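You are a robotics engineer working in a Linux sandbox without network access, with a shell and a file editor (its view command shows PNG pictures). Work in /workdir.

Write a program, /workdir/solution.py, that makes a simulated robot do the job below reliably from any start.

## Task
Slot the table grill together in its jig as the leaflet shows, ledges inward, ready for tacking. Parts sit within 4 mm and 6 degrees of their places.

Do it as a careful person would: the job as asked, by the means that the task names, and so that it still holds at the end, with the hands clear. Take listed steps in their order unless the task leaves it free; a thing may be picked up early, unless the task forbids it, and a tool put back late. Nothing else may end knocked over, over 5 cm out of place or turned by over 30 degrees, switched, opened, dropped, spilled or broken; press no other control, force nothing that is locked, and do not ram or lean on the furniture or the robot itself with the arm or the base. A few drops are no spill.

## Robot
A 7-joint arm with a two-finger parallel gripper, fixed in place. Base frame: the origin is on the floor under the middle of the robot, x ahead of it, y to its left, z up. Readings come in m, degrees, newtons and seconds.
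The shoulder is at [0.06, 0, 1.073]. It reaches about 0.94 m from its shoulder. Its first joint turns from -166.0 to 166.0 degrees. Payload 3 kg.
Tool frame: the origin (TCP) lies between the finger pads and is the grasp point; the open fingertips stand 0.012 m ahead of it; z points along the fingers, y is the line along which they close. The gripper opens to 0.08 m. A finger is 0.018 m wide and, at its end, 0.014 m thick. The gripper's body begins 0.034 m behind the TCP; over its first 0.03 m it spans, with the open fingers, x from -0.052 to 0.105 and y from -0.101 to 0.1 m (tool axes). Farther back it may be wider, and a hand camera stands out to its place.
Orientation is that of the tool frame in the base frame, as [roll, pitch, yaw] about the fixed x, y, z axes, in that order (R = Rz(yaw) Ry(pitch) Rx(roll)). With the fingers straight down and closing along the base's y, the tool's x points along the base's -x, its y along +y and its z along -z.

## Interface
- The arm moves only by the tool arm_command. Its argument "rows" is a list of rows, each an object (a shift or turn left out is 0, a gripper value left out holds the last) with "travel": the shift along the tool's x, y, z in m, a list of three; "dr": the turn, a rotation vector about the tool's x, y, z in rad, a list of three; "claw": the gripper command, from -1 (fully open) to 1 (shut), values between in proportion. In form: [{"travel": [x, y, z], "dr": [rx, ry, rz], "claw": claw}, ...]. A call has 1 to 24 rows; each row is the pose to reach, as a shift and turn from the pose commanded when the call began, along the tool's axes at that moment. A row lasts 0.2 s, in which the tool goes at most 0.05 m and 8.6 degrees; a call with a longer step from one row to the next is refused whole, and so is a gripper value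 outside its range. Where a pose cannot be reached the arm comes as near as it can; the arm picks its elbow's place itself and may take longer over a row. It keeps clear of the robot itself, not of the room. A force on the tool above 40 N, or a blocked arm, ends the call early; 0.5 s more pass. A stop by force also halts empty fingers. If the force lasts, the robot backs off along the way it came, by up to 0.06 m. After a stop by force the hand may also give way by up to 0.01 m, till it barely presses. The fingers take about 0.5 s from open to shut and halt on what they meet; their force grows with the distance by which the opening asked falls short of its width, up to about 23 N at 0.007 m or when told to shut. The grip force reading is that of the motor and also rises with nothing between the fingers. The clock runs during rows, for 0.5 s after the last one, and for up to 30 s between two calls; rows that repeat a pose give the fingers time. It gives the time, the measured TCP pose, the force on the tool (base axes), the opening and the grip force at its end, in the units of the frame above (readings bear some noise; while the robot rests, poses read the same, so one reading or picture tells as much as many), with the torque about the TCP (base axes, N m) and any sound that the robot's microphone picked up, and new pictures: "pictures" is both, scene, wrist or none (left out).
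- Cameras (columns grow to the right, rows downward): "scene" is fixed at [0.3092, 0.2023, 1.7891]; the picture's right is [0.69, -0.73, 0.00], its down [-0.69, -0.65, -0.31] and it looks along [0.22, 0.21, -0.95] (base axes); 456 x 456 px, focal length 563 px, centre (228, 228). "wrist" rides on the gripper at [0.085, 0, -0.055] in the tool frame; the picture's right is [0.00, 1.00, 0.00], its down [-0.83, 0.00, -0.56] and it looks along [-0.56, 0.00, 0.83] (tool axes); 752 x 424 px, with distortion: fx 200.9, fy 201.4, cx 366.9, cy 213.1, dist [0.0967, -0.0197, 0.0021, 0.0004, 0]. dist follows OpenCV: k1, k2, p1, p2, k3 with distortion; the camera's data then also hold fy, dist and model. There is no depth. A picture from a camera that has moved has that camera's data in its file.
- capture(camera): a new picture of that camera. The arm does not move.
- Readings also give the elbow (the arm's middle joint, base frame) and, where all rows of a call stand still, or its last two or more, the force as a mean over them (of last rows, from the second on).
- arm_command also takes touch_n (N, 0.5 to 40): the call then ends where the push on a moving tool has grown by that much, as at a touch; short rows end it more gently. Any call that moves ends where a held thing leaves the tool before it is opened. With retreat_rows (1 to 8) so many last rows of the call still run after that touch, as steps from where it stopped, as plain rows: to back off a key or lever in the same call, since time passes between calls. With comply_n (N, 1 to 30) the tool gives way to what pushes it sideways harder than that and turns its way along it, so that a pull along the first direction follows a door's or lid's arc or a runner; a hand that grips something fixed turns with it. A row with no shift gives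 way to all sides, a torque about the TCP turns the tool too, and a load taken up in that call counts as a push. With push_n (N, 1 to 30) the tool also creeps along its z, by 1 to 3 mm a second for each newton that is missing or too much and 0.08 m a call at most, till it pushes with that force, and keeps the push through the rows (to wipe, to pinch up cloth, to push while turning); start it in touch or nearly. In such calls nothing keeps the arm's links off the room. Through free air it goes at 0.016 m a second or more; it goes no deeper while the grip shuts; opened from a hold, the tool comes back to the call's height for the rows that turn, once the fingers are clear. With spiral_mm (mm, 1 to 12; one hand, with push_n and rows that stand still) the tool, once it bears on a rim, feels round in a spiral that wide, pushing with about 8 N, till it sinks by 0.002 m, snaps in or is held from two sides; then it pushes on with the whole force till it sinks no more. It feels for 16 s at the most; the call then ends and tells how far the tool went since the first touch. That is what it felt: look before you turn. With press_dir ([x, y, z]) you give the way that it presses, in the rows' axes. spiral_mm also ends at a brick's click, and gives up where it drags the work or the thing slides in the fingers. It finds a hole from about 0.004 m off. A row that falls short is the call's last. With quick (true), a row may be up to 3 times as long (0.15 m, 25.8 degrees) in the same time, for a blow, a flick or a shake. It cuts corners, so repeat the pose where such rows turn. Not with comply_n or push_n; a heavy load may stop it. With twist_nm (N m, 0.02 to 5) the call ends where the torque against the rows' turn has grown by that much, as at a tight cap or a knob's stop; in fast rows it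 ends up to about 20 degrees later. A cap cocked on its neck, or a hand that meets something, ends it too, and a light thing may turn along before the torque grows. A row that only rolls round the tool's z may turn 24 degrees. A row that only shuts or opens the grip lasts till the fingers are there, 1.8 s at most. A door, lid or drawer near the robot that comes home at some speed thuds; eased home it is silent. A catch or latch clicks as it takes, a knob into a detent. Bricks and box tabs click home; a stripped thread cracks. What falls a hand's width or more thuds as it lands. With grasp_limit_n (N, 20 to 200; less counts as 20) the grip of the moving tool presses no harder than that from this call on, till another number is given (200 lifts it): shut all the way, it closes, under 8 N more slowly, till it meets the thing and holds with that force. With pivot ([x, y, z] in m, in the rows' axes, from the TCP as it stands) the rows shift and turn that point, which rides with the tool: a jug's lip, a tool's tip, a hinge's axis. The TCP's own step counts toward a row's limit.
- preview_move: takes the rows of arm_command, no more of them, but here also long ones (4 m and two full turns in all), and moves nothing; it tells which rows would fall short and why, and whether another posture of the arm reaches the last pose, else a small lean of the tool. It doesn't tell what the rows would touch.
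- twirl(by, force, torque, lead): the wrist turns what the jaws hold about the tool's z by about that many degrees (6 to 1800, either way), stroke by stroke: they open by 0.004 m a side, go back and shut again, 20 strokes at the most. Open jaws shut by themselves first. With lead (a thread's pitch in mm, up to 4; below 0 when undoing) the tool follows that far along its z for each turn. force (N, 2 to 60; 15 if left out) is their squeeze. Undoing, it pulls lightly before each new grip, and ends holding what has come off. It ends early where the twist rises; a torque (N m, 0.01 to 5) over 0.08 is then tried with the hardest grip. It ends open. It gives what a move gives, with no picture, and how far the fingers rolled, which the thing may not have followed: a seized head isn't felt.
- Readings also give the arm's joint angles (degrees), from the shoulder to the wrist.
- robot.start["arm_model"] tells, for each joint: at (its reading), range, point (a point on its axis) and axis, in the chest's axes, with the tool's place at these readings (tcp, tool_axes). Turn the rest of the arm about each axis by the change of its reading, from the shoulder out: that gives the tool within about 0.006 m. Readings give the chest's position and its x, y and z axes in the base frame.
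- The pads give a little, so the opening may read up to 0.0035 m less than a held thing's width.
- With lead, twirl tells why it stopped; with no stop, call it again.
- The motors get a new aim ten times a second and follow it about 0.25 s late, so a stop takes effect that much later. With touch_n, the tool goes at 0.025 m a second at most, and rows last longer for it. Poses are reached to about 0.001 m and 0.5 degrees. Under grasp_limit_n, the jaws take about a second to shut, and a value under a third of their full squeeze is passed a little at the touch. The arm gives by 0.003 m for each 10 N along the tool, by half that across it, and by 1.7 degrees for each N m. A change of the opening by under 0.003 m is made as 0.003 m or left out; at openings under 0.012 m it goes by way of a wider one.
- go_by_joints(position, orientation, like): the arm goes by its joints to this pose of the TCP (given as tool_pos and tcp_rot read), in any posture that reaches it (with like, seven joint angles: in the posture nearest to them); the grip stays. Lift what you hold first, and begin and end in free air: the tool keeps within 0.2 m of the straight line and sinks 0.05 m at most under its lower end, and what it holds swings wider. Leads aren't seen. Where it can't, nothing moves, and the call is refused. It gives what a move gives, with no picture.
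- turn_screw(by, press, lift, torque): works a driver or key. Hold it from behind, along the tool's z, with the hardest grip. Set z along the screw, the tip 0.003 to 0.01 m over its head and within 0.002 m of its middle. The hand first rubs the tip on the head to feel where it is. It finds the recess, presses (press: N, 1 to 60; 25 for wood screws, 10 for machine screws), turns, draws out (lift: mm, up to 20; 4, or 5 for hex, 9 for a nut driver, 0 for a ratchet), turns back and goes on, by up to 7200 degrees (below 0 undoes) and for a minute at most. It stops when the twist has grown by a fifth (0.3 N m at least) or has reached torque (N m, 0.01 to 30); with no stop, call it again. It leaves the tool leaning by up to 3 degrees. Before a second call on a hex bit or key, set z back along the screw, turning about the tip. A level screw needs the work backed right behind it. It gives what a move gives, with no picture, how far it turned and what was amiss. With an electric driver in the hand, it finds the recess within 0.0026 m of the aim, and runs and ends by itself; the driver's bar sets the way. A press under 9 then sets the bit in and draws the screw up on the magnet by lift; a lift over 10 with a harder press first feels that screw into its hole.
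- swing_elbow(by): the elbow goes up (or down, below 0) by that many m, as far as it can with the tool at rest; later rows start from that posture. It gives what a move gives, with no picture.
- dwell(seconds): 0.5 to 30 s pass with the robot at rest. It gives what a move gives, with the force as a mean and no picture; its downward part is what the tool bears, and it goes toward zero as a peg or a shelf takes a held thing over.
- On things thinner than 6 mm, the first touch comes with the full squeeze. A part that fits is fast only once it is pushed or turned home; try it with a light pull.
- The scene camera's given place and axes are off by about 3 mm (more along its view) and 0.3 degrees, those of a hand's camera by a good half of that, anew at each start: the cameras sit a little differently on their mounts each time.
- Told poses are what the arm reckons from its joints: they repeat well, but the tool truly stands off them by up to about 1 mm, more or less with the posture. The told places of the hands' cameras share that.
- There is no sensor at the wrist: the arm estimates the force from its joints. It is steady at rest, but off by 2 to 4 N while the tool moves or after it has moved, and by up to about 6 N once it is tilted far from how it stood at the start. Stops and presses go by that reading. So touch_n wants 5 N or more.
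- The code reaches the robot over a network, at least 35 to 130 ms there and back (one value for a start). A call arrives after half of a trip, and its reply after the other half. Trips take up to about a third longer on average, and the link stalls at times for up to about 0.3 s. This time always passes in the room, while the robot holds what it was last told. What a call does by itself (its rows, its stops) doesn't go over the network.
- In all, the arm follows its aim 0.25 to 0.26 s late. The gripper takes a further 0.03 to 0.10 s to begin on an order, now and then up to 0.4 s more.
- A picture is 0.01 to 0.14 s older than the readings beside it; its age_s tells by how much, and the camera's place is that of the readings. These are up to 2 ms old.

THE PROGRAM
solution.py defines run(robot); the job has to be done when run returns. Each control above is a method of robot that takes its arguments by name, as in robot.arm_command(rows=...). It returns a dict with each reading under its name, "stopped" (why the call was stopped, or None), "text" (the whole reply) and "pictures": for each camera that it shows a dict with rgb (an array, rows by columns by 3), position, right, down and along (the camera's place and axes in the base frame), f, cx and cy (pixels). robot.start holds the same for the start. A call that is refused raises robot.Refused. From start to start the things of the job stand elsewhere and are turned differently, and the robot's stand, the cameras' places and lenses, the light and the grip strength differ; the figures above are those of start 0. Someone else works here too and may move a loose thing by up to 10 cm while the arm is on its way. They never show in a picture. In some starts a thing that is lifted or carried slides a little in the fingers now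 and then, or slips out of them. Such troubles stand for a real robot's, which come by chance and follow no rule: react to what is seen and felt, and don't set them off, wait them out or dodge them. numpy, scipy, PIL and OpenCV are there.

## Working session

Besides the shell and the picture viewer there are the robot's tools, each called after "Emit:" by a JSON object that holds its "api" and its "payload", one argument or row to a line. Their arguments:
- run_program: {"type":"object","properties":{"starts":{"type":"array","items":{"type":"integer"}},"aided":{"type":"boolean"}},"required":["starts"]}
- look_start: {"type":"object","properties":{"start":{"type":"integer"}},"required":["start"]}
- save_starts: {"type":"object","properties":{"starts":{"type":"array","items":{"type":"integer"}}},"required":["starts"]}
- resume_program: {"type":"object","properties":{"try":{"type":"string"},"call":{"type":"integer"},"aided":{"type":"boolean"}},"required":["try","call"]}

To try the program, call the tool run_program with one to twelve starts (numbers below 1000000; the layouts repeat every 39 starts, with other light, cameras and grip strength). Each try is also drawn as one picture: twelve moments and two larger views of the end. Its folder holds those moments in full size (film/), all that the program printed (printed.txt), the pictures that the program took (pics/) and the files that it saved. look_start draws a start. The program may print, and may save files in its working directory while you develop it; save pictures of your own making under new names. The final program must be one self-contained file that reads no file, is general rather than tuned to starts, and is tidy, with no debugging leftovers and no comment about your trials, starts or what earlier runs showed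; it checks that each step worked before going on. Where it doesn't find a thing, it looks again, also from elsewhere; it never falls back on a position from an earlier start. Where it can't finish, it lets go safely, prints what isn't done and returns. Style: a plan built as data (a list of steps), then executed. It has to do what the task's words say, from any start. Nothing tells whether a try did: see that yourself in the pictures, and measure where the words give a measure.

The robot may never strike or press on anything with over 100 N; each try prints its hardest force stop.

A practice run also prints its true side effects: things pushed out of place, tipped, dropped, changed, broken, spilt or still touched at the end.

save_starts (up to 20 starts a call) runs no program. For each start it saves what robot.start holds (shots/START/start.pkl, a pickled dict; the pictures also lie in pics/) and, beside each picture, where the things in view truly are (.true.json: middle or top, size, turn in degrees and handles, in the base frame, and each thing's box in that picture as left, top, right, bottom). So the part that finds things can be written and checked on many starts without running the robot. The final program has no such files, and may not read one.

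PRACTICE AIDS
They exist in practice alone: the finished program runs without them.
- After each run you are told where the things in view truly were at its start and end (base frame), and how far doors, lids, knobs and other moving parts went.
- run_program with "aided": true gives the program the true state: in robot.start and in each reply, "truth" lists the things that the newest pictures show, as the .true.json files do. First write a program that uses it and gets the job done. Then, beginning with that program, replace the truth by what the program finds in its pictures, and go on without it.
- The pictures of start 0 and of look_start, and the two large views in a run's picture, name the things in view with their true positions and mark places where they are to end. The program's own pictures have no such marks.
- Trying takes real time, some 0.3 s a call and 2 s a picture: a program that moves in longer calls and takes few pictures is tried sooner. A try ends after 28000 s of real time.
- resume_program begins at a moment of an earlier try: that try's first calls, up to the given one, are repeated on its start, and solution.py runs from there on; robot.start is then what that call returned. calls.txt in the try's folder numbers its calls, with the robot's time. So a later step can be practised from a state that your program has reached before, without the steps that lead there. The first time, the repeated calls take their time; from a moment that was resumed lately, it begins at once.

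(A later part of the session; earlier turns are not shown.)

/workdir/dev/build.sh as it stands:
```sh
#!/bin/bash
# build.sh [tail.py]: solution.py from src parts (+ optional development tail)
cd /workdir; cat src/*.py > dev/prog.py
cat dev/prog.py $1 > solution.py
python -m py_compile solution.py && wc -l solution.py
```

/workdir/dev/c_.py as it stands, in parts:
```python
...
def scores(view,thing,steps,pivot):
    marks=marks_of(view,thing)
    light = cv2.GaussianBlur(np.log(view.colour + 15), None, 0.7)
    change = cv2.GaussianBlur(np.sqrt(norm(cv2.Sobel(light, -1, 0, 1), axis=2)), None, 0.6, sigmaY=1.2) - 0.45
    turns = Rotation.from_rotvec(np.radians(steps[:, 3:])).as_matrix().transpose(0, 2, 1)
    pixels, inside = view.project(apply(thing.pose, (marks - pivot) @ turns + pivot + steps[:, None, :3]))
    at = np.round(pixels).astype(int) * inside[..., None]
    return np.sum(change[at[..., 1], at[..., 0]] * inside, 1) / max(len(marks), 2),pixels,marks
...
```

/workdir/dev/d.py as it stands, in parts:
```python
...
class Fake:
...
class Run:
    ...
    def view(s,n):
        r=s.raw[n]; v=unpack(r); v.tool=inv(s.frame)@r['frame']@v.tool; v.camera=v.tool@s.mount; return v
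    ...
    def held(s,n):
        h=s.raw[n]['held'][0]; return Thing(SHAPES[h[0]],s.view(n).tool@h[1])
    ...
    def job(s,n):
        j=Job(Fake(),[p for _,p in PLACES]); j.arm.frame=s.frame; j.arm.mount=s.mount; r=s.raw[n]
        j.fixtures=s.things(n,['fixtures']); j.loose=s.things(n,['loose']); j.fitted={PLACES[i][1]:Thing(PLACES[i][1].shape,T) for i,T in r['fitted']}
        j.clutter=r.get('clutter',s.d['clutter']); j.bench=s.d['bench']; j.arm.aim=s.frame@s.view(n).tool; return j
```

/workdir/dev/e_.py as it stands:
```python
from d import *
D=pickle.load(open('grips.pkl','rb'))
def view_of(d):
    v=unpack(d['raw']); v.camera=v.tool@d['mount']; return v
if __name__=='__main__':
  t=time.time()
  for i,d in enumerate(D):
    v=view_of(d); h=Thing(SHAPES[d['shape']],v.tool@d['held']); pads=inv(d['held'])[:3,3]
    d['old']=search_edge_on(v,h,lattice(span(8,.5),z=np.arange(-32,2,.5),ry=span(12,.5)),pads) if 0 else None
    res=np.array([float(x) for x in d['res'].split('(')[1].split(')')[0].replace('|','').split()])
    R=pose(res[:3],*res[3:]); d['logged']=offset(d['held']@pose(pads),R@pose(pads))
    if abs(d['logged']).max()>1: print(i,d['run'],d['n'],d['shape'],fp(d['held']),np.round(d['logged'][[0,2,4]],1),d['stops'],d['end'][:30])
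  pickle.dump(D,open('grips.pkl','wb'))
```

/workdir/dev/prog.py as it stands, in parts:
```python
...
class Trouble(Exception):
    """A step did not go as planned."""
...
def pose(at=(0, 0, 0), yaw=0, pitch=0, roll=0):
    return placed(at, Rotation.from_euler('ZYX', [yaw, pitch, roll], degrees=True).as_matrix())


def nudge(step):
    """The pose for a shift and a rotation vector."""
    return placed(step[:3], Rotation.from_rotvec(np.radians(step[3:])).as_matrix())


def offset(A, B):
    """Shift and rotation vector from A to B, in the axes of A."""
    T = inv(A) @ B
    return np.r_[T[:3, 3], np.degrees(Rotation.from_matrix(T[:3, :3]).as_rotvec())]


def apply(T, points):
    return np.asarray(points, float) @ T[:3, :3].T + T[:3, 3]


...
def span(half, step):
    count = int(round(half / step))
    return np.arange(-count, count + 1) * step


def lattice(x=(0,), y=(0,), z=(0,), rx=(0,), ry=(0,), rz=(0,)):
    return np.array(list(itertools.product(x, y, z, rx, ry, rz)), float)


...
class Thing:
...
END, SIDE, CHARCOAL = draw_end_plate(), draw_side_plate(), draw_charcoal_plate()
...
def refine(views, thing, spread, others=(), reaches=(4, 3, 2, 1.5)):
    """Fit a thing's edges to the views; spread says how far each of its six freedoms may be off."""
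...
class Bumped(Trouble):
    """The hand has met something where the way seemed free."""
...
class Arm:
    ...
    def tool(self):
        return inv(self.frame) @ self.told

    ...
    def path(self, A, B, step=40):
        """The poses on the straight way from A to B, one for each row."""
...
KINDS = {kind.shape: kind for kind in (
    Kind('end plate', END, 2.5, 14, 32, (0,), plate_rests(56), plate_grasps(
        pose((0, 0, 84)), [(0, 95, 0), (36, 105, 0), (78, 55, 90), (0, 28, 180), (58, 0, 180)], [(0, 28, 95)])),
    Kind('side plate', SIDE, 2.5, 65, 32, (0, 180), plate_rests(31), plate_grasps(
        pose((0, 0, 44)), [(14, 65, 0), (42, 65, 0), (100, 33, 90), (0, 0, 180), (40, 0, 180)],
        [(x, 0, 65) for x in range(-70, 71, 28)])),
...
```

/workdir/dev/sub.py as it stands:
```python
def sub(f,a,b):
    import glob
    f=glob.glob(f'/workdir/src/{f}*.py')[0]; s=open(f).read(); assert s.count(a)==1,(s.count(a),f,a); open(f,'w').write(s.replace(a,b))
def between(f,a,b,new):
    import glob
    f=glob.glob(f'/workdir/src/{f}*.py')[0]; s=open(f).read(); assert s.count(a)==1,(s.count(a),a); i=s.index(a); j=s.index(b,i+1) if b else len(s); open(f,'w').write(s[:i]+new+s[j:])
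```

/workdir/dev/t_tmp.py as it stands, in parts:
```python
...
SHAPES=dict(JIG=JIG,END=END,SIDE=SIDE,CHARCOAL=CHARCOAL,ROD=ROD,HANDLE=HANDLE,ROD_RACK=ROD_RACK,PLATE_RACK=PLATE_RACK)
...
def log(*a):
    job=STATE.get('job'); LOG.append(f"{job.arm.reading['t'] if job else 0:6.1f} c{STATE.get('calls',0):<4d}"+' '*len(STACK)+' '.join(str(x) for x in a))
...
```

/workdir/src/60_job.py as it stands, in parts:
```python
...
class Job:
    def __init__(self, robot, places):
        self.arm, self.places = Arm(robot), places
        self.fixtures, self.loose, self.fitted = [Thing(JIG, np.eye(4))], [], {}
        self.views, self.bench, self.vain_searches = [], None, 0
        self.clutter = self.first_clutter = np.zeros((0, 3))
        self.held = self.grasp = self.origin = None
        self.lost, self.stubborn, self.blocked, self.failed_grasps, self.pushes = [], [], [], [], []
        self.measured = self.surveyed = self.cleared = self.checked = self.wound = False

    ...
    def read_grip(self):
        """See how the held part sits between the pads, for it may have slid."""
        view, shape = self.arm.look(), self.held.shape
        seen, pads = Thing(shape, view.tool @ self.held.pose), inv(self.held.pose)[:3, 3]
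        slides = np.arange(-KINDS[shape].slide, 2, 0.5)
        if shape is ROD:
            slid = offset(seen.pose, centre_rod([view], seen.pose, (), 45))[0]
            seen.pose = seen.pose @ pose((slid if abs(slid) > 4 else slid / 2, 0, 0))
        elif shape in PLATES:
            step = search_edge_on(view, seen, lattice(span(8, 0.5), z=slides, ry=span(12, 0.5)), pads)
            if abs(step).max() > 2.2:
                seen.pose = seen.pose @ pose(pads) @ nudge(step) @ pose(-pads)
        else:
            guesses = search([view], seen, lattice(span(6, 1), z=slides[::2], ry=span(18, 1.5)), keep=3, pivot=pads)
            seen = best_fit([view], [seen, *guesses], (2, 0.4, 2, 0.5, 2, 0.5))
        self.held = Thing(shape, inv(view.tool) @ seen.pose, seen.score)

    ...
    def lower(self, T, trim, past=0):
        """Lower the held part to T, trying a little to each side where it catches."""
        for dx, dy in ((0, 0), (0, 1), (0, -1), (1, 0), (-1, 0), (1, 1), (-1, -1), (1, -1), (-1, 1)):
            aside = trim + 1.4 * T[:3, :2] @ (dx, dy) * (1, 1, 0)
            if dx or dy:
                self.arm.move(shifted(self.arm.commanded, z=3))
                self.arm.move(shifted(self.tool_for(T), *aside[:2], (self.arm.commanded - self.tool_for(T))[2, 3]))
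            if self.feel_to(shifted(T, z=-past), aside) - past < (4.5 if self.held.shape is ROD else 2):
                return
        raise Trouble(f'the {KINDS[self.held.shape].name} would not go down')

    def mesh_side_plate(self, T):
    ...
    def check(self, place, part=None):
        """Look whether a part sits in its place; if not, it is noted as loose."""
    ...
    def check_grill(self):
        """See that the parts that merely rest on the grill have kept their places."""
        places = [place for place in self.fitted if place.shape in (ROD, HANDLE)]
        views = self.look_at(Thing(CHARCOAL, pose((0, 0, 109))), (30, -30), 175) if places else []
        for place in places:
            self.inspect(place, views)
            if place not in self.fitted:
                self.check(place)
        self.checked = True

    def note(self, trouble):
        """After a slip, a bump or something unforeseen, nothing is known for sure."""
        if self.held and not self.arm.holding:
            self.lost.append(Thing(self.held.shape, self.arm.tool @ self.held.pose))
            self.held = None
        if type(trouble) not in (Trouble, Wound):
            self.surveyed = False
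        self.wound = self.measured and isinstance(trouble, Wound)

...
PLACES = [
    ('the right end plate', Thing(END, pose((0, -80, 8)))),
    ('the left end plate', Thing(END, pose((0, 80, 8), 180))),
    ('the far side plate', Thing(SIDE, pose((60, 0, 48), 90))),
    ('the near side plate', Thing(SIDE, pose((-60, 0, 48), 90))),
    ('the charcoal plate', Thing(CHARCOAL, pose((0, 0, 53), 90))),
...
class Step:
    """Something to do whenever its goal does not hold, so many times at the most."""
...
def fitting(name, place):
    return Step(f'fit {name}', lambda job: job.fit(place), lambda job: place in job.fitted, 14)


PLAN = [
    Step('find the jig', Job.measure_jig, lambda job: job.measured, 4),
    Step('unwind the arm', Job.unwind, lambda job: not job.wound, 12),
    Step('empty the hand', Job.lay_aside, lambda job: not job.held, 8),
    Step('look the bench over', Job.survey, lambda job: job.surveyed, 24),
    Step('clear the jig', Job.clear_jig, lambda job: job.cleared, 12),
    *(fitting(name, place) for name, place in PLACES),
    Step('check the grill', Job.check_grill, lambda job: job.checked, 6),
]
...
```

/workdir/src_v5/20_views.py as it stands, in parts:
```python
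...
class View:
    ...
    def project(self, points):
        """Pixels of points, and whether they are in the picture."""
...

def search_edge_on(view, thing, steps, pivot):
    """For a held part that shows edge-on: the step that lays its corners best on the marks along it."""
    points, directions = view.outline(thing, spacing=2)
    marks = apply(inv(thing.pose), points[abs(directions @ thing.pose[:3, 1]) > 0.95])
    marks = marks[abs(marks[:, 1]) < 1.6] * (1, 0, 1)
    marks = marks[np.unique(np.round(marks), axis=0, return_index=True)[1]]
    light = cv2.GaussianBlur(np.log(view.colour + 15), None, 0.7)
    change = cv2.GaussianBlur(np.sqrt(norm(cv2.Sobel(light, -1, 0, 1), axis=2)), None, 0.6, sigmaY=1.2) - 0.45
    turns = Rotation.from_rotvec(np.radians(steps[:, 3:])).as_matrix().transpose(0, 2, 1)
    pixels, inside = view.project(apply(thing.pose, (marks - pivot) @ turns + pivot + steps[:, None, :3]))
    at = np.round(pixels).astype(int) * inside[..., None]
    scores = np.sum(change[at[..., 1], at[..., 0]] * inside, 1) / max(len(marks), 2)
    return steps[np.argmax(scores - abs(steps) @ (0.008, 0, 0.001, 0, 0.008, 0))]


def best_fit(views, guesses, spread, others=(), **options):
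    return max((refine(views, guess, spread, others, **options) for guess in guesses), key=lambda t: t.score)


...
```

```bash
cd /workdir/dev; grep -n "CLEAR_ROWS =\|CLEAR_ROWS,.*=\|, CLEAR_ROWS =" ../src/*.py; cat > f_.py <<'E'
from e_ import *
from c_ import scores
def cands(v,h,pads,K=6):
    steps=lattice(span(8, 0.5), z=np.arange(-32,2,.5), ry=span(12, 0.5))
    s=scores(v,h,steps,pads)[0]; tot=s-abs(steps) @ (0.008, 0, 0.001, 0, 0.008, 0)
    near=np.flatnonzero(abs(steps).max(1)<=2); ks=[near[np.argmax(tot[near])]]; t=tot.copy(); t[near]=-9
    for _ in range(K):
        k=np.argmax(t); ks.append(k); t[(abs(steps-steps[k])<=2).all(1)]=-9
    return [(steps[k],tot[k]) for k in ks]
if __name__=='__main__':
  for i in (22,140,242,243,303,315,316,389,433,434,484,485,487,491,495,500,0,1,2,50,51):
    d=D[i]; v=view_of(d); h=Thing(SHAPES[d['shape']],v.tool@d['held']); pads=inv(d['held'])[:3,3]; out=[]
    for st,t in cands(v,h,pads,4):
        g=refine([v],Thing(h.shape,h.pose@pose(pads)@nudge(st)@pose(-pads)),(.2,.6,.2,1,.2,1),reaches=(3,2,1.5))
        out.append(f'{st[[0,2,4]]} {t:.2f}/{g.score:.2f}')
    print(i,d['shape'],' | '.join(out))
E
time python f_.py
```

```text
../src/20_views.py:4:CLEAR_ROWS = 398
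22 END [-1.   1.5  2. ] 0.47/0.62 | [-0.5  1.5  2.5] 0.57/0.63 | [-3.   0.   3.5] 0.46/0.56 | [ 4.   1.  -4.5] 0.44/0.55 | [-5.5 -1.   4. ] 0.41/0.46
140 END [-1.   1.5  1.5] 0.46/0.67 | [-2.5 -8.5 -3. ] 0.50/0.36 | [-1.5 -8.5 -0.5] 0.49/0.38 | [ 1.5 -6.5 -5.5] 0.47/0.42 | [-3.   1.5 -2.5] 0.45/0.40
242 END [2. 0. 0.] 0.47/0.59 | [ 5.5  1.5 -2.5] 0.48/0.43 | [ 2.5  0.  -0.5] 0.41/0.60 | [3.5 0.  2.5] 0.37/0.52 | [ 3.  1. -4.] 0.36/0.42
243 END [2. 1. 0.] 0.40/0.41 | [-3.5 -1.   5.5] 0.48/0.60 | [-1.  -8.  -1.5] 0.47/0.53 | [ -7.    1.5 -11.5] 0.42/0.38 | [ 2.  -7.  -0.5] 0.41/0.51
303 END [ 2. -1.  1.] 0.57/0.73 | [ 3.5 -0.5  0. ] 0.70/0.76 | [ 6.   1.  -2.5] 0.61/0.48 | [ 3.5 -8.  -4.5] 0.60/0.43 | [6.  0.5 2. ] 0.59/0.66
315 END [-0.5  1.5 -0.5] 0.52/0.50 | [2.5 1.5 2.5] 0.55/0.36 | [ 1.  -8.5  1. ] 0.55/0.35 | [-4.  -6.   3.5] 0.52/0.39 | [-7.  -5.   1.5] 0.49/0.36
316 END [-2.  -1.5 -1.5] 0.41/0.54 | [-7.5  0.5  1.5] 0.47/0.33 | [-2.5 -1.5 -1. ] 0.47/0.56 | [ 2.  0. 10.] 0.42/0.28 | [-4.5  0.5  4. ] 0.40/0.25
389 END [1.  0.5 0. ] 0.53/0.70 | [ 1.5 -7.  -5. ] 0.58/0.53 | [ 7.  -5.  -1.5] 0.54/0.58 | [ 4.  -5.5 -6.5] 0.54/0.40 | [ 4.  -6.  -3.5] 0.53/0.54
433 SIDE [-2. -2.  1.] 0.46/0.33 | [ -1.5 -30.   -1. ] 0.62/0.70 | [  1.  -31.5  -3.5] 0.60/0.51 | [ -4.  -28.5   1. ] 0.56/0.71 | [  7.5 -19.    4.5] 0.54/0.38
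434 SIDE [ 1.5 -1.5  2. ] 0.39/0.45 | [0.5 0.  5.5] 0.63/0.69 | [ 2.5 -2.5  4.5] 0.58/0.55 | [ 4.5 -5.   3. ] 0.51/0.38 | [ 7.5 -7.   2.5] 0.49/0.34
484 SIDE [ 0.5  0.  -0.5] 0.37/0.52 | [4.5 1.  8. ] 0.38/0.30 | [7.  0.  7.5] 0.33/0.34 | [2.  1.5 6.5] 0.32/0.31 | [ 3. -1. -1.] 0.32/0.44
485 SIDE [-2. -2. -2.] 0.43/0.49 | [ 8.   1.5 11. ] 0.75/0.11 | [ 0. -1. 12.] 0.63/0.09 | [-4.  0. 12.] 0.62/0.07 | [-7.5  1.  12. ] 0.60/0.06
487 SIDE [-0.5  0.5 -0.5] 0.36/0.58 | [3.5 1.5 8. ] 0.38/0.27 | [6.  0.5 7. ] 0.34/0.33 | [-2.5  1.   0.5] 0.32/0.65 | [ 2.5 -1.  -1. ] 0.32/0.44
491 SIDE [ 0.   0.  -0.5] 0.31/0.57 | [5.  0.5 7.5] 0.34/0.31 | [2.5 1.5 8. ] 0.33/0.25 | [ 7.5 -0.5  7.5] 0.31/0.34 | [-2.5  0.5  1.5] 0.30/0.59
495 SIDE [-0.5  0.   1. ] 0.36/0.51 | [-3.   1.5 -8. ] 0.37/0.24 | [-7.   0.  -7.5] 0.33/0.34 | [ 4.   1.  -2.5] 0.31/0.47 | [-4.  -1.5  2. ] 0.30/0.46
500 SIDE [0.  1.5 0.5] 0.13/0.27 | [7.5 1.5 4.5] 0.15/0.19 | [ 7.5 -3.5  0. ] 0.12/0.32 | [ 4. -2.  1.] 0.12/0.31 | [-2.5  1.   2.5] 0.12/0.19
0 END [0.  0.5 0. ] 0.62/0.73 | [-3.  1. -1.] 0.48/0.45 | [ 1.5 -8.5  1. ] 0.48/0.36 | [-5.5  1.5 -2.5] 0.48/0.49 | [ 2.   1.5 -2.5] 0.47/0.51
1 END [-0.5  0.   0. ] 0.69/0.74 | [-2.5 -0.5 -1.5] 0.52/0.57 | [ 1.5 -7.  -6. ] 0.51/0.43 | [-1.5 -9.  -1. ] 0.49/0.36 | [-4.  -9.5 -2.5] 0.49/0.34
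2 SIDE [0.  0.5 0. ] 0.46/0.75 | [-2.5  1.   1.5] 0.40/0.53 | [ 2.5 -0.5 -1. ] 0.39/0.58 | [-1.5 -1.5  9. ] 0.29/0.37 | [4.  1.5 7. ] 0.29/0.40
50 SIDE [ 0.  -0.5  0. ] 0.59/0.58 | [-2.5  0.5  1.5] 0.51/0.63 | [ 2.5 -1.5 -0.5] 0.50/0.42 | [2.  1.5 9. ] 0.49/0.34 | [4.5 0.5 8.5] 0.47/0.37
51 END [ 0.  -0.5  0.5] 0.65/0.67 | [-4.5  1.5  3.5] 0.53/0.40 | [-2.5  0.  -1.5] 0.49/0.49 | [ 2.5 -2.  -1. ] 0.46/0.47 | [-5.  1. -3.] 0.45/0.45
real	0m11.353s
user	0m11.940s
sys	0m1.599s
```

```bash
cd /workdir/dev; cat > a_.py <<'E'
from sub import *
s=open('../src/20_views.py').read()
a=s.index('def search_edge_on'); b=s.index('def best_fit')
s=s[:a]+'''def score_marks(view, thing, steps, pivot):
    """For a held plate that shows edge-on: how well each step lays its corners on the marks along that edge."""
    points, directions = view.outline(thing, spacing=2)
    marks = apply(inv(thing.pose), points[abs(directions @ thing.pose[:3, 1]) > 0.95])
    marks = marks[abs(marks[:, 1]) < 1.6] * (1, 0, 1)
    marks = marks[np.unique(np.round(marks), axis=0, return_index=True)[1]]
    light = cv2.GaussianBlur(np.log(view.colour + 15), None, 0.7)
    change = cv2.GaussianBlur(np.sqrt(norm(cv2.Sobel(light, -1, 0, 1), axis=2)), None, 0.6, sigmaY=1.2) - 0.45
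    turns = Rotation.from_rotvec(np.radians(steps[:, 3:])).as_matrix().transpose(0, 2, 1)
    pixels, inside = view.project(apply(thing.pose, (marks - pivot) @ turns + pivot + steps[:, None, :3]))
    at = np.round(pixels).astype(int) * inside[..., None]
    columns, rows = np.take_along_axis(at, np.argsort(at[..., 1:], 1), 1).transpose(2, 0, 1)
    return np.sum(change[rows, columns] * (np.diff(rows, prepend=0) > 1), 1) / max(len(marks), 2)


def search_edge_on(view, thing, steps, pivot):
    """The held plate as its marks and its whole outline show it; a small or doubtful step counts as none."""
    scores = score_marks(view, thing, steps, pivot) - abs(steps) @ (0.008, 0, 0.001, 0, 0.008, 0)
    small, options = (abs(steps) < 2.2).all(1), []
    for group, count, bonus in ((small, 2, 0.1), (~small, 10, 0)):
        left = np.where(group, scores + bonus, -1)
        for _ in range(count):
            step = steps[np.argmax(left)]
            moved = Thing(thing.shape, thing.pose @ pose(pivot) @ nudge(step) @ pose(-pivot))
            outline = refine([view], moved, (0.2, 0.6, 0.2, 1, 0.2, 1), reaches=(3, 2, 1.5)).score
            options.append((left.max() + outline, thing if group is small else moved))
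            left[(abs(steps - step) < 1.6).all(1)] = -1
    return max(options, key=lambda option: option[0])[1]


'''+s[b:]
open('../src/20_views.py','w').write(s)
sub('60','''            step = search_edge_on(view, seen, lattice(span(8, 0.5), z=slides, ry=span(12, 0.5)), pads)
            if abs(step).max() > 2.2:
                seen.pose = seen.pose @ pose(pads) @ nudge(step) @ pose(-pads)
''','''            seen = search_edge_on(view, seen, lattice(span(8, 0.5), z=slides, ry=span(12, 0.5)), pads)
''')
E
python a_.py; ./build.sh; cat > f_.py <<'E'
import os; os.environ['OMP_NUM_THREADS']=os.environ['OPENBLAS_NUM_THREADS']='1'
from e_ import *
from multiprocessing import Pool
cv2.setNumThreads(1)
STEPS=lattice(span(8, 0.5), z=np.arange(-32,2,.5), ry=span(12, 0.5))
def one(i):
    d=D[i]; v=view_of(d); h=Thing(SHAPES[d['shape']],v.tool@d['held']); pads=inv(d['held'])[:3,3]
    g=search_edge_on(v,h,STEPS,pads); return i,offset(h.pose@pose(pads),g.pose@pose(pads))[[0,2,4]]
if __name__=='__main__':
  idx=[i for i,d in enumerate(D) if abs(d['logged']).max()>1 or i%2==0]
  with Pool(2) as p:
    for i,st in p.imap(one,idx):
        d=D[i]
        if abs(st).max()>1 or abs(d['logged']).max()>1: print(i,d['run'],d['n'],d['shape'],'old',np.round(d['logged'][[0,2,4]],1),'new',np.round(st,1),d['stops'],flush=True)
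  print(len(idx))
E
time python f_.py
```

```text
2373 solution.py
4 020_start1 110 END old [-6. -8.  3.] new [ 3.  -8.5 -6. ] 9
5 020_start1 111 END old [-7.   2.5  3.5] new [ 8.   0.  -7.5] 9
6 020_start1 112 END old [ 6.   3.9 12. ] new [0. 0. 0.] 9
7 020_start1 113 END old [ 2.6 -1.   1.5] new [-6.5 -7.  -7.5] 9
8 020_start1 114 END old [-0.   8.   4.5] new [ 0.  0. -0.] 9
10 020_start1 116 END old [-5.5 -0.5 -1.5] new [ 0.  0. -0.] 9
12 020_start1 118 END old [ 3.5  9.5 -9. ] new [0. 0. 0.] 0
22 020_start3 60 END old [0.5 2.  2.5] new [0. 0. 0.] 4
30 021_start2 6 SIDE old [-1.6  5.  -9. ] new [-2.   1.5 -6. ] 1
140 027_start59 31 END old [-2.6 -8.5 -3. ] new [ 0.  0. -0.] 0
242 038_start308 54 END old [ 5.4  1.5 -2.5] new [0. 0. 0.] 9
243 038_start308 55 END old [-3.5 -1.   5.5] new [-3.5 -1.   5. ] 1
303 041_start381 26 END old [ 3.5 -0.5 -0. ] new [ 3.5 -0.5  0. ] 2
315 041_start384 25 END old [2.4 1.5 2.5] new [ 0.  0. -0.] 9
316 041_start384 26 END old [-7.5  0.5  1.5] new [0. 0. 0.] 9
389 043_start426 26 END old [ 1.5 -7.  -5. ] new [0. 0. 0.] 0
433 045_start476 37 SIDE old [ -1.5 -30.   -1. ] new [ -1.5 -30.   -1. ] 3
434 045_start476 38 SIDE old [ 0.5 -0.   5.5] new [ 0.5 -0.5  5.5] 11
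484 050_start500 35 SIDE old [4.5 1.  8. ] new [-0. -0.  0.] 11
485 050_start500 36 SIDE old [ 8.   1.5 11. ] new [-6.5 -1.  -1.5] 9
486 050_start500 37 SIDE old [-0.1 -3.6 -0. ] new [  0.  -17.5  -0. ] 9
487 050_start500 40 SIDE old [3.5 1.5 8. ] new [ 0.  0. -0.] 14
488 050_start500 41 SIDE old [ 2.9 -1.  12. ] new [-6.  -1.5 -3.5] 9
489 050_start500 42 SIDE old [ 5.9 -0.5  0.5] new [ -5.  -7. -10.] 9
491 050_start500 65 SIDE old [5.  0.5 7.5] new [ 0.  0. -0.] 9
492 050_start500 66 SIDE old [ 3.5  1.5 -1. ] new [-0.5  1.  -3.5] 9
494 050_start500 70 SIDE old [ -6.5   1.5 -12. ] new [-0.  0.  0.] 8
495 050_start500 76 SIDE old [-3.   1.5 -8. ] new [-0.  0.  0.] 9
496 050_start500 77 SIDE old [ 3.5  1.  -3.5] new [3.  1.5 3. ] 9
497 050_start500 78 SIDE old [ -1.1  -4.5 -11. ] new [ 5.  -3.5 10.5] 9
499 050_start500 82 SIDE old [ -8.    1.5 -11.5] new [ 0. -0.  0.] 0
500 050_start500 88 SIDE old [7.5 1.5 4.5] new [ 0. -0.  0.] 9
501 050_start500 89 SIDE old [3.5 1.  4. ] new [0. 0. 0.] 9
502 050_start500 90 SIDE old [6.4 1.5 5.5] new [ 0.  0. -0.] 9
285
real	1m8.422s
user	1m57.590s
sys	0m14.422s
```

```bash
cd /workdir/dev; cat > g_.py <<'E'
from f_ import *
from c_ import scores
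def one(i):
    d=D[i]; v=view_of(d); T=v.tool@d['held']; rng=np.random.default_rng(i); pads=inv(d['held'])[:3,3]
    st=np.array([rng.uniform(-5,5),0,rng.uniform(-6,0),0,rng.uniform(-8,8),0])
    if d['shape']=='SIDE': st[2]*=.6; st[4]*=.6
    P=T@pose(pads)@inv(nudge(st))@pose(-pads); h=Thing(SHAPES[d['shape']],P); pads2=apply(inv(P),v.tool[:3,3])
    g=search_edge_on(v,h,STEPS,pads2)
    s=scores(v,h,STEPS,pads2)[0]-abs(STEPS) @ (0.008, 0, 0.001, 0, 0.008, 0); o=STEPS[np.argmax(s)]; O=P@pose(pads2)@nudge(o*(abs(o).max()>2.2))@pose(-pads2)
    return i,st[[0,2,4]],offset(T,g.pose)[[0,2,4]],offset(T,O)[[0,2,4]]
if __name__=='__main__':
  idx=[i for i,d in enumerate(D) if abs(d['logged']).max()<1 and i%4==1 and i>40]+[484,487,491,495]
  with Pool(2) as p: R=p.map(one,idx)
  bad=lambda e:abs(e[0])>2.2 or abs(e[1])>3 or abs(e[2])>2.2
  for i,st,e,o in R:
    if bad(e): print(i,D[i]['shape'],np.round(st,1),'new err',np.round(e,1),'old err',np.round(o,1))
  print(len(R),'bad new',sum(bad(x[2]) for x in R),'bad old',sum(bad(x[3]) for x in R))
E
time python g_.py
```

```text
61 SIDE [-1.3 -0.8  1.6] new err [ 2.5  0.9 -1.6] old err [ 2.5  0.9 -1.6]
73 SIDE [-0.1 -2.5 -2.2] new err [-1.5  2.5  2.2] old err [-1.5  2.5  2.2]
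77 SIDE [ 2.9 -1.6 -2.5] new err [-4.7  1.8  2.5] old err [-0.8  0.   0.5]
89 SIDE [ 0.8 -0.8  2.2] new err [ 0.9  0.8 -2.2] old err [-1.   0.8  0.3]
117 SIDE [ 3.8 -3.   1. ] new err [-3.  3. -1.] old err [ 0.7  0.1 -0.5]
153 END [ 4.4 -2.7 -6.2] new err [-2.8  0.5  1.2] old err [-3.   3.2 -1.3]
213 END [ 1.5 -1.8 -1.5] new err [-3.7  1.8  1.5] old err [-3.7  1.8  1.5]
281 SIDE [-0.6 -0.3 -2.6] new err [-1.4  0.4  2.6] old err [0.5 0.3 0.1]
293 SIDE [ 1.9 -0.6 -1.9] new err [-3.4  0.6  1.9] old err [-8.   2.9 12.9]
305 SIDE [ 2.2 -1.1 -0.5] new err [-2.5  1.1  0.5] old err [-2.5  1.1  0.5]
309 SIDE [-2.7 -3.4  4.6] new err [ 4.  -1.5 -0.6] old err [ 1.1 -0.3 -0.1]
313 SIDE [ 1.3 -1.9  2.7] new err [ 0.7  1.9 -2.7] old err [ 0.7  1.9 -2.7]
317 END [ 4.3 -4.8  7.7] new err [ 9.  -2.  -3.2] old err [ 8.9 -1.5 -3.2]
333 SIDE [ 4.2 -0.6  0.5] new err [ 2.2 -0.4 -0.5] old err [ 2.2 -0.4 -0.5]
345 SIDE [ 1.5 -2.2  2.9] new err [ 0.6  2.2 -2.9] old err [-0.5  0.2  0.1]
349 SIDE [-1.4 -1.5  2.9] new err [ 3.5  1.6 -2.9] old err [ 3.5  1.6 -2.9]
393 END [-1.2 -4.3  5. ] new err [-2.4  0.1  1. ] old err [-2.4  0.1  1. ]
441 SIDE [-2.9 -1.6  0.6] new err [-2.6  1.   1.4] old err [ 0.5  0.6 -0.1]
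453 SIDE [-3.1 -2.  -0.4] new err [2.8 2.  0.4] old err [2.8 2.  0.4]
461 SIDE [ 3.5 -1.9 -4.7] new err [-3.9  0.5  1.7] old err [-10.9   4.5   8.2]
465 SIDE [ 3.9 -3.   2. ] new err [-2.5  2.9 -2. ] old err [ 0.   0.6 -0.5]
469 SIDE [ 0.1 -0.1 -2.7] new err [-2.1  0.1  2.7] old err [-0.7  0.1  0.2]
473 SIDE [ 2.7 -2.1 -1.2] new err [-3.6  2.2  1.2] old err [-3.6  2.2  1.2]
493 SIDE [ 3.7 -0.9  1.8] new err [-2.4  1.  -1.8] old err [-2.4  1.  -1.8]
509 END [-1.2 -0.3  2. ] new err [ 4.2  0.4 -2. ] old err [-0.2 -8.7 -0.5]
529 END [-3.8 -3.8  7.3] new err [10.3 -3.7 -5.3] old err [ 31.1  11.1 -19.3]
487 SIDE [ 0.2 -2.8  3.6] new err [-2.4  1.1  0.4] old err [ 0.4  0.3 -0.6]
491 SIDE [ 2.6 -0.1 -1.8] new err [-4.   0.3  1.8] old err [-5.3  2.5  8.8]
123 bad new 28 bad old 45
real	0m49.011s
user	1m17.745s
sys	0m11.169s
```

```bash
cd /workdir/dev; grep -n "class .*Trouble" -A2 ../src/*.py; grep -n "Bumped" ../src/*.py; cat > a_.py <<'E'
from sub import *
sub('60','''        raise Trouble(f'the {KINDS[self.held.shape].name} would not go down')
''','''        raise Bumped(f'the {KINDS[self.held.shape].name} would not go down')
''')
sub('60','''        """See that the parts that merely rest on the grill have kept their places."""
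''','''        """See that the parts that stand free in the jig or merely rest on the grill have kept their places."""
        if all(place.shape is END for place in self.fitted):
            for place in list(self.fitted):
                self.check(place)
''')
E
python a_.py; ./build.sh dev/t_log.py; grep -n "def check_grill" -A14 ../src/60_job.py
```

```text
../src/10_geometry.py:21:class Trouble(Exception):
../src/10_geometry.py-22-    """A step did not go as planned."""
../src/10_geometry.py-23-
--
../src/40_arm.py:8:class Slipped(Trouble):
../src/40_arm.py-9-    """The held part has left the fingers."""
../src/40_arm.py-10-
--
../src/40_arm.py:12:class Bumped(Trouble):
../src/40_arm.py-13-    """The hand has met something where the way seemed free."""
../src/40_arm.py-14-
--
../src/40_arm.py:16:class Wound(Trouble):
../src/40_arm.py-17-    """The arm falls short, as when a joint has run into its stop."""
../src/40_arm.py-18-
../src/40_arm.py:12:class Bumped(Trouble):
../src/40_arm.py:130:                raise Bumped(f'the arm was stopped ({self.reading["stopped"]})')
../src/40_arm.py:134:                raise Bumped('the hand met something')
2467 solution.py
673:    def check_grill(self):
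674-        """See that the parts that stand free in the jig or merely rest on the grill have kept their places."""
675-        if all(place.shape is END for place in self.fitted):
676-            for place in list(self.fitted):
677-                self.check(place)
678-        places = [place for place in self.fitted if place.shape in (ROD, HANDLE)]
679-        views = self.look_at(Thing(CHARCOAL, pose((0, 0, 109))), (30, -30), 175) if places else []
680-        for place in places:
681-            self.inspect(place, views)
682-            if place not in self.fitted:
683-                self.check(place)
684-        self.checked = True
685-
686-    def note(self, trouble):
687-        """After a slip, a bump or something unforeseen, nothing is known for sure."""
```

```bash
cd /workdir/dev; cat > a_.py <<'E'
from sub import *
sub('60','''        """See that the parts that stand free in the jig or merely rest on the grill have kept their places."""
        if all(place.shape is END for place in self.fitted):
            for place in list(self.fitted):
                self.check(place)
''','''        """See that the parts that merely rest on the grill have kept their places."""
''')
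sub('60','''    def check_grill(self):
''','''    def ends_in_doubt(self):
        """Whether the end plates stand free and in plain view after a slip or a bump that may have moved them."""
        covered = self.lost or any(map(on_jig, self.loose))
        return self.shaken and not covered and all(place.shape is END for place in self.fitted)

    def check_ends(self):
        for place in list(self.fitted):
            self.check(place)
        self.shaken = False

    def check_grill(self):
''')
sub('60','''        if type(trouble) not in (Trouble, Wound):
            self.surveyed = False
''','''        if type(trouble) not in (Trouble, Wound):
            self.surveyed, self.shaken = False, True
''')
sub('60','''self.checked = self.wound = False''','''self.checked = self.wound = self.shaken = False''')
sub('60','''    *(fitting(name, place) for name, place in PLACES),
''','''    Step('check the end plates', Job.check_ends, lambda job: not job.ends_in_doubt(), 24),
    *(fitting(name, place) for name, place in PLACES),
''')
E
python a_.py; ./build.sh dev/t_log.py; grep -n "self.lost" ../src/*.py; python - <<'E'
import sys; sys.path.insert(0,'/workdir/dev')
from d import *
j=Job(Fake(),[p for _,p in PLACES]); print([ (s.name,bool(s.goal(j))) for s in PLAN][:7])
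E
```

```text
2475 solution.py
../src/60_job.py:37:        self.lost, self.stubborn, self.blocked, self.failed_grasps, self.pushes = [], [], [], [], []
../src/60_job.py:118:        ring = [part.at[:2] + way for part in self.lost for way in ((-60, 0), (10, 75), (80, 0), (10, -75))]
../src/60_job.py:140:        self.lost = [part for part in self.lost if self.missing(part.shape)]
../src/60_job.py:150:        hints = [part for part in self.lost + before if part.shape is shape and not among(part, self.parts(shape))]
../src/60_job.py:151:        hints += [part for part in self.lost if part.shape is shape and part not in hints]
../src/60_job.py:675:        covered = self.lost or any(map(on_jig, self.loose))
../src/60_job.py:696:            self.lost.append(Thing(self.held.shape, self.arm.tool @ self.held.pose))
[('find the jig', False), ('unwind the arm', True), ('empty the hand', True), ('look the bench over', False), ('clear the jig', False), ('check the end plates', True), ('fit the right end plate', False)]
```

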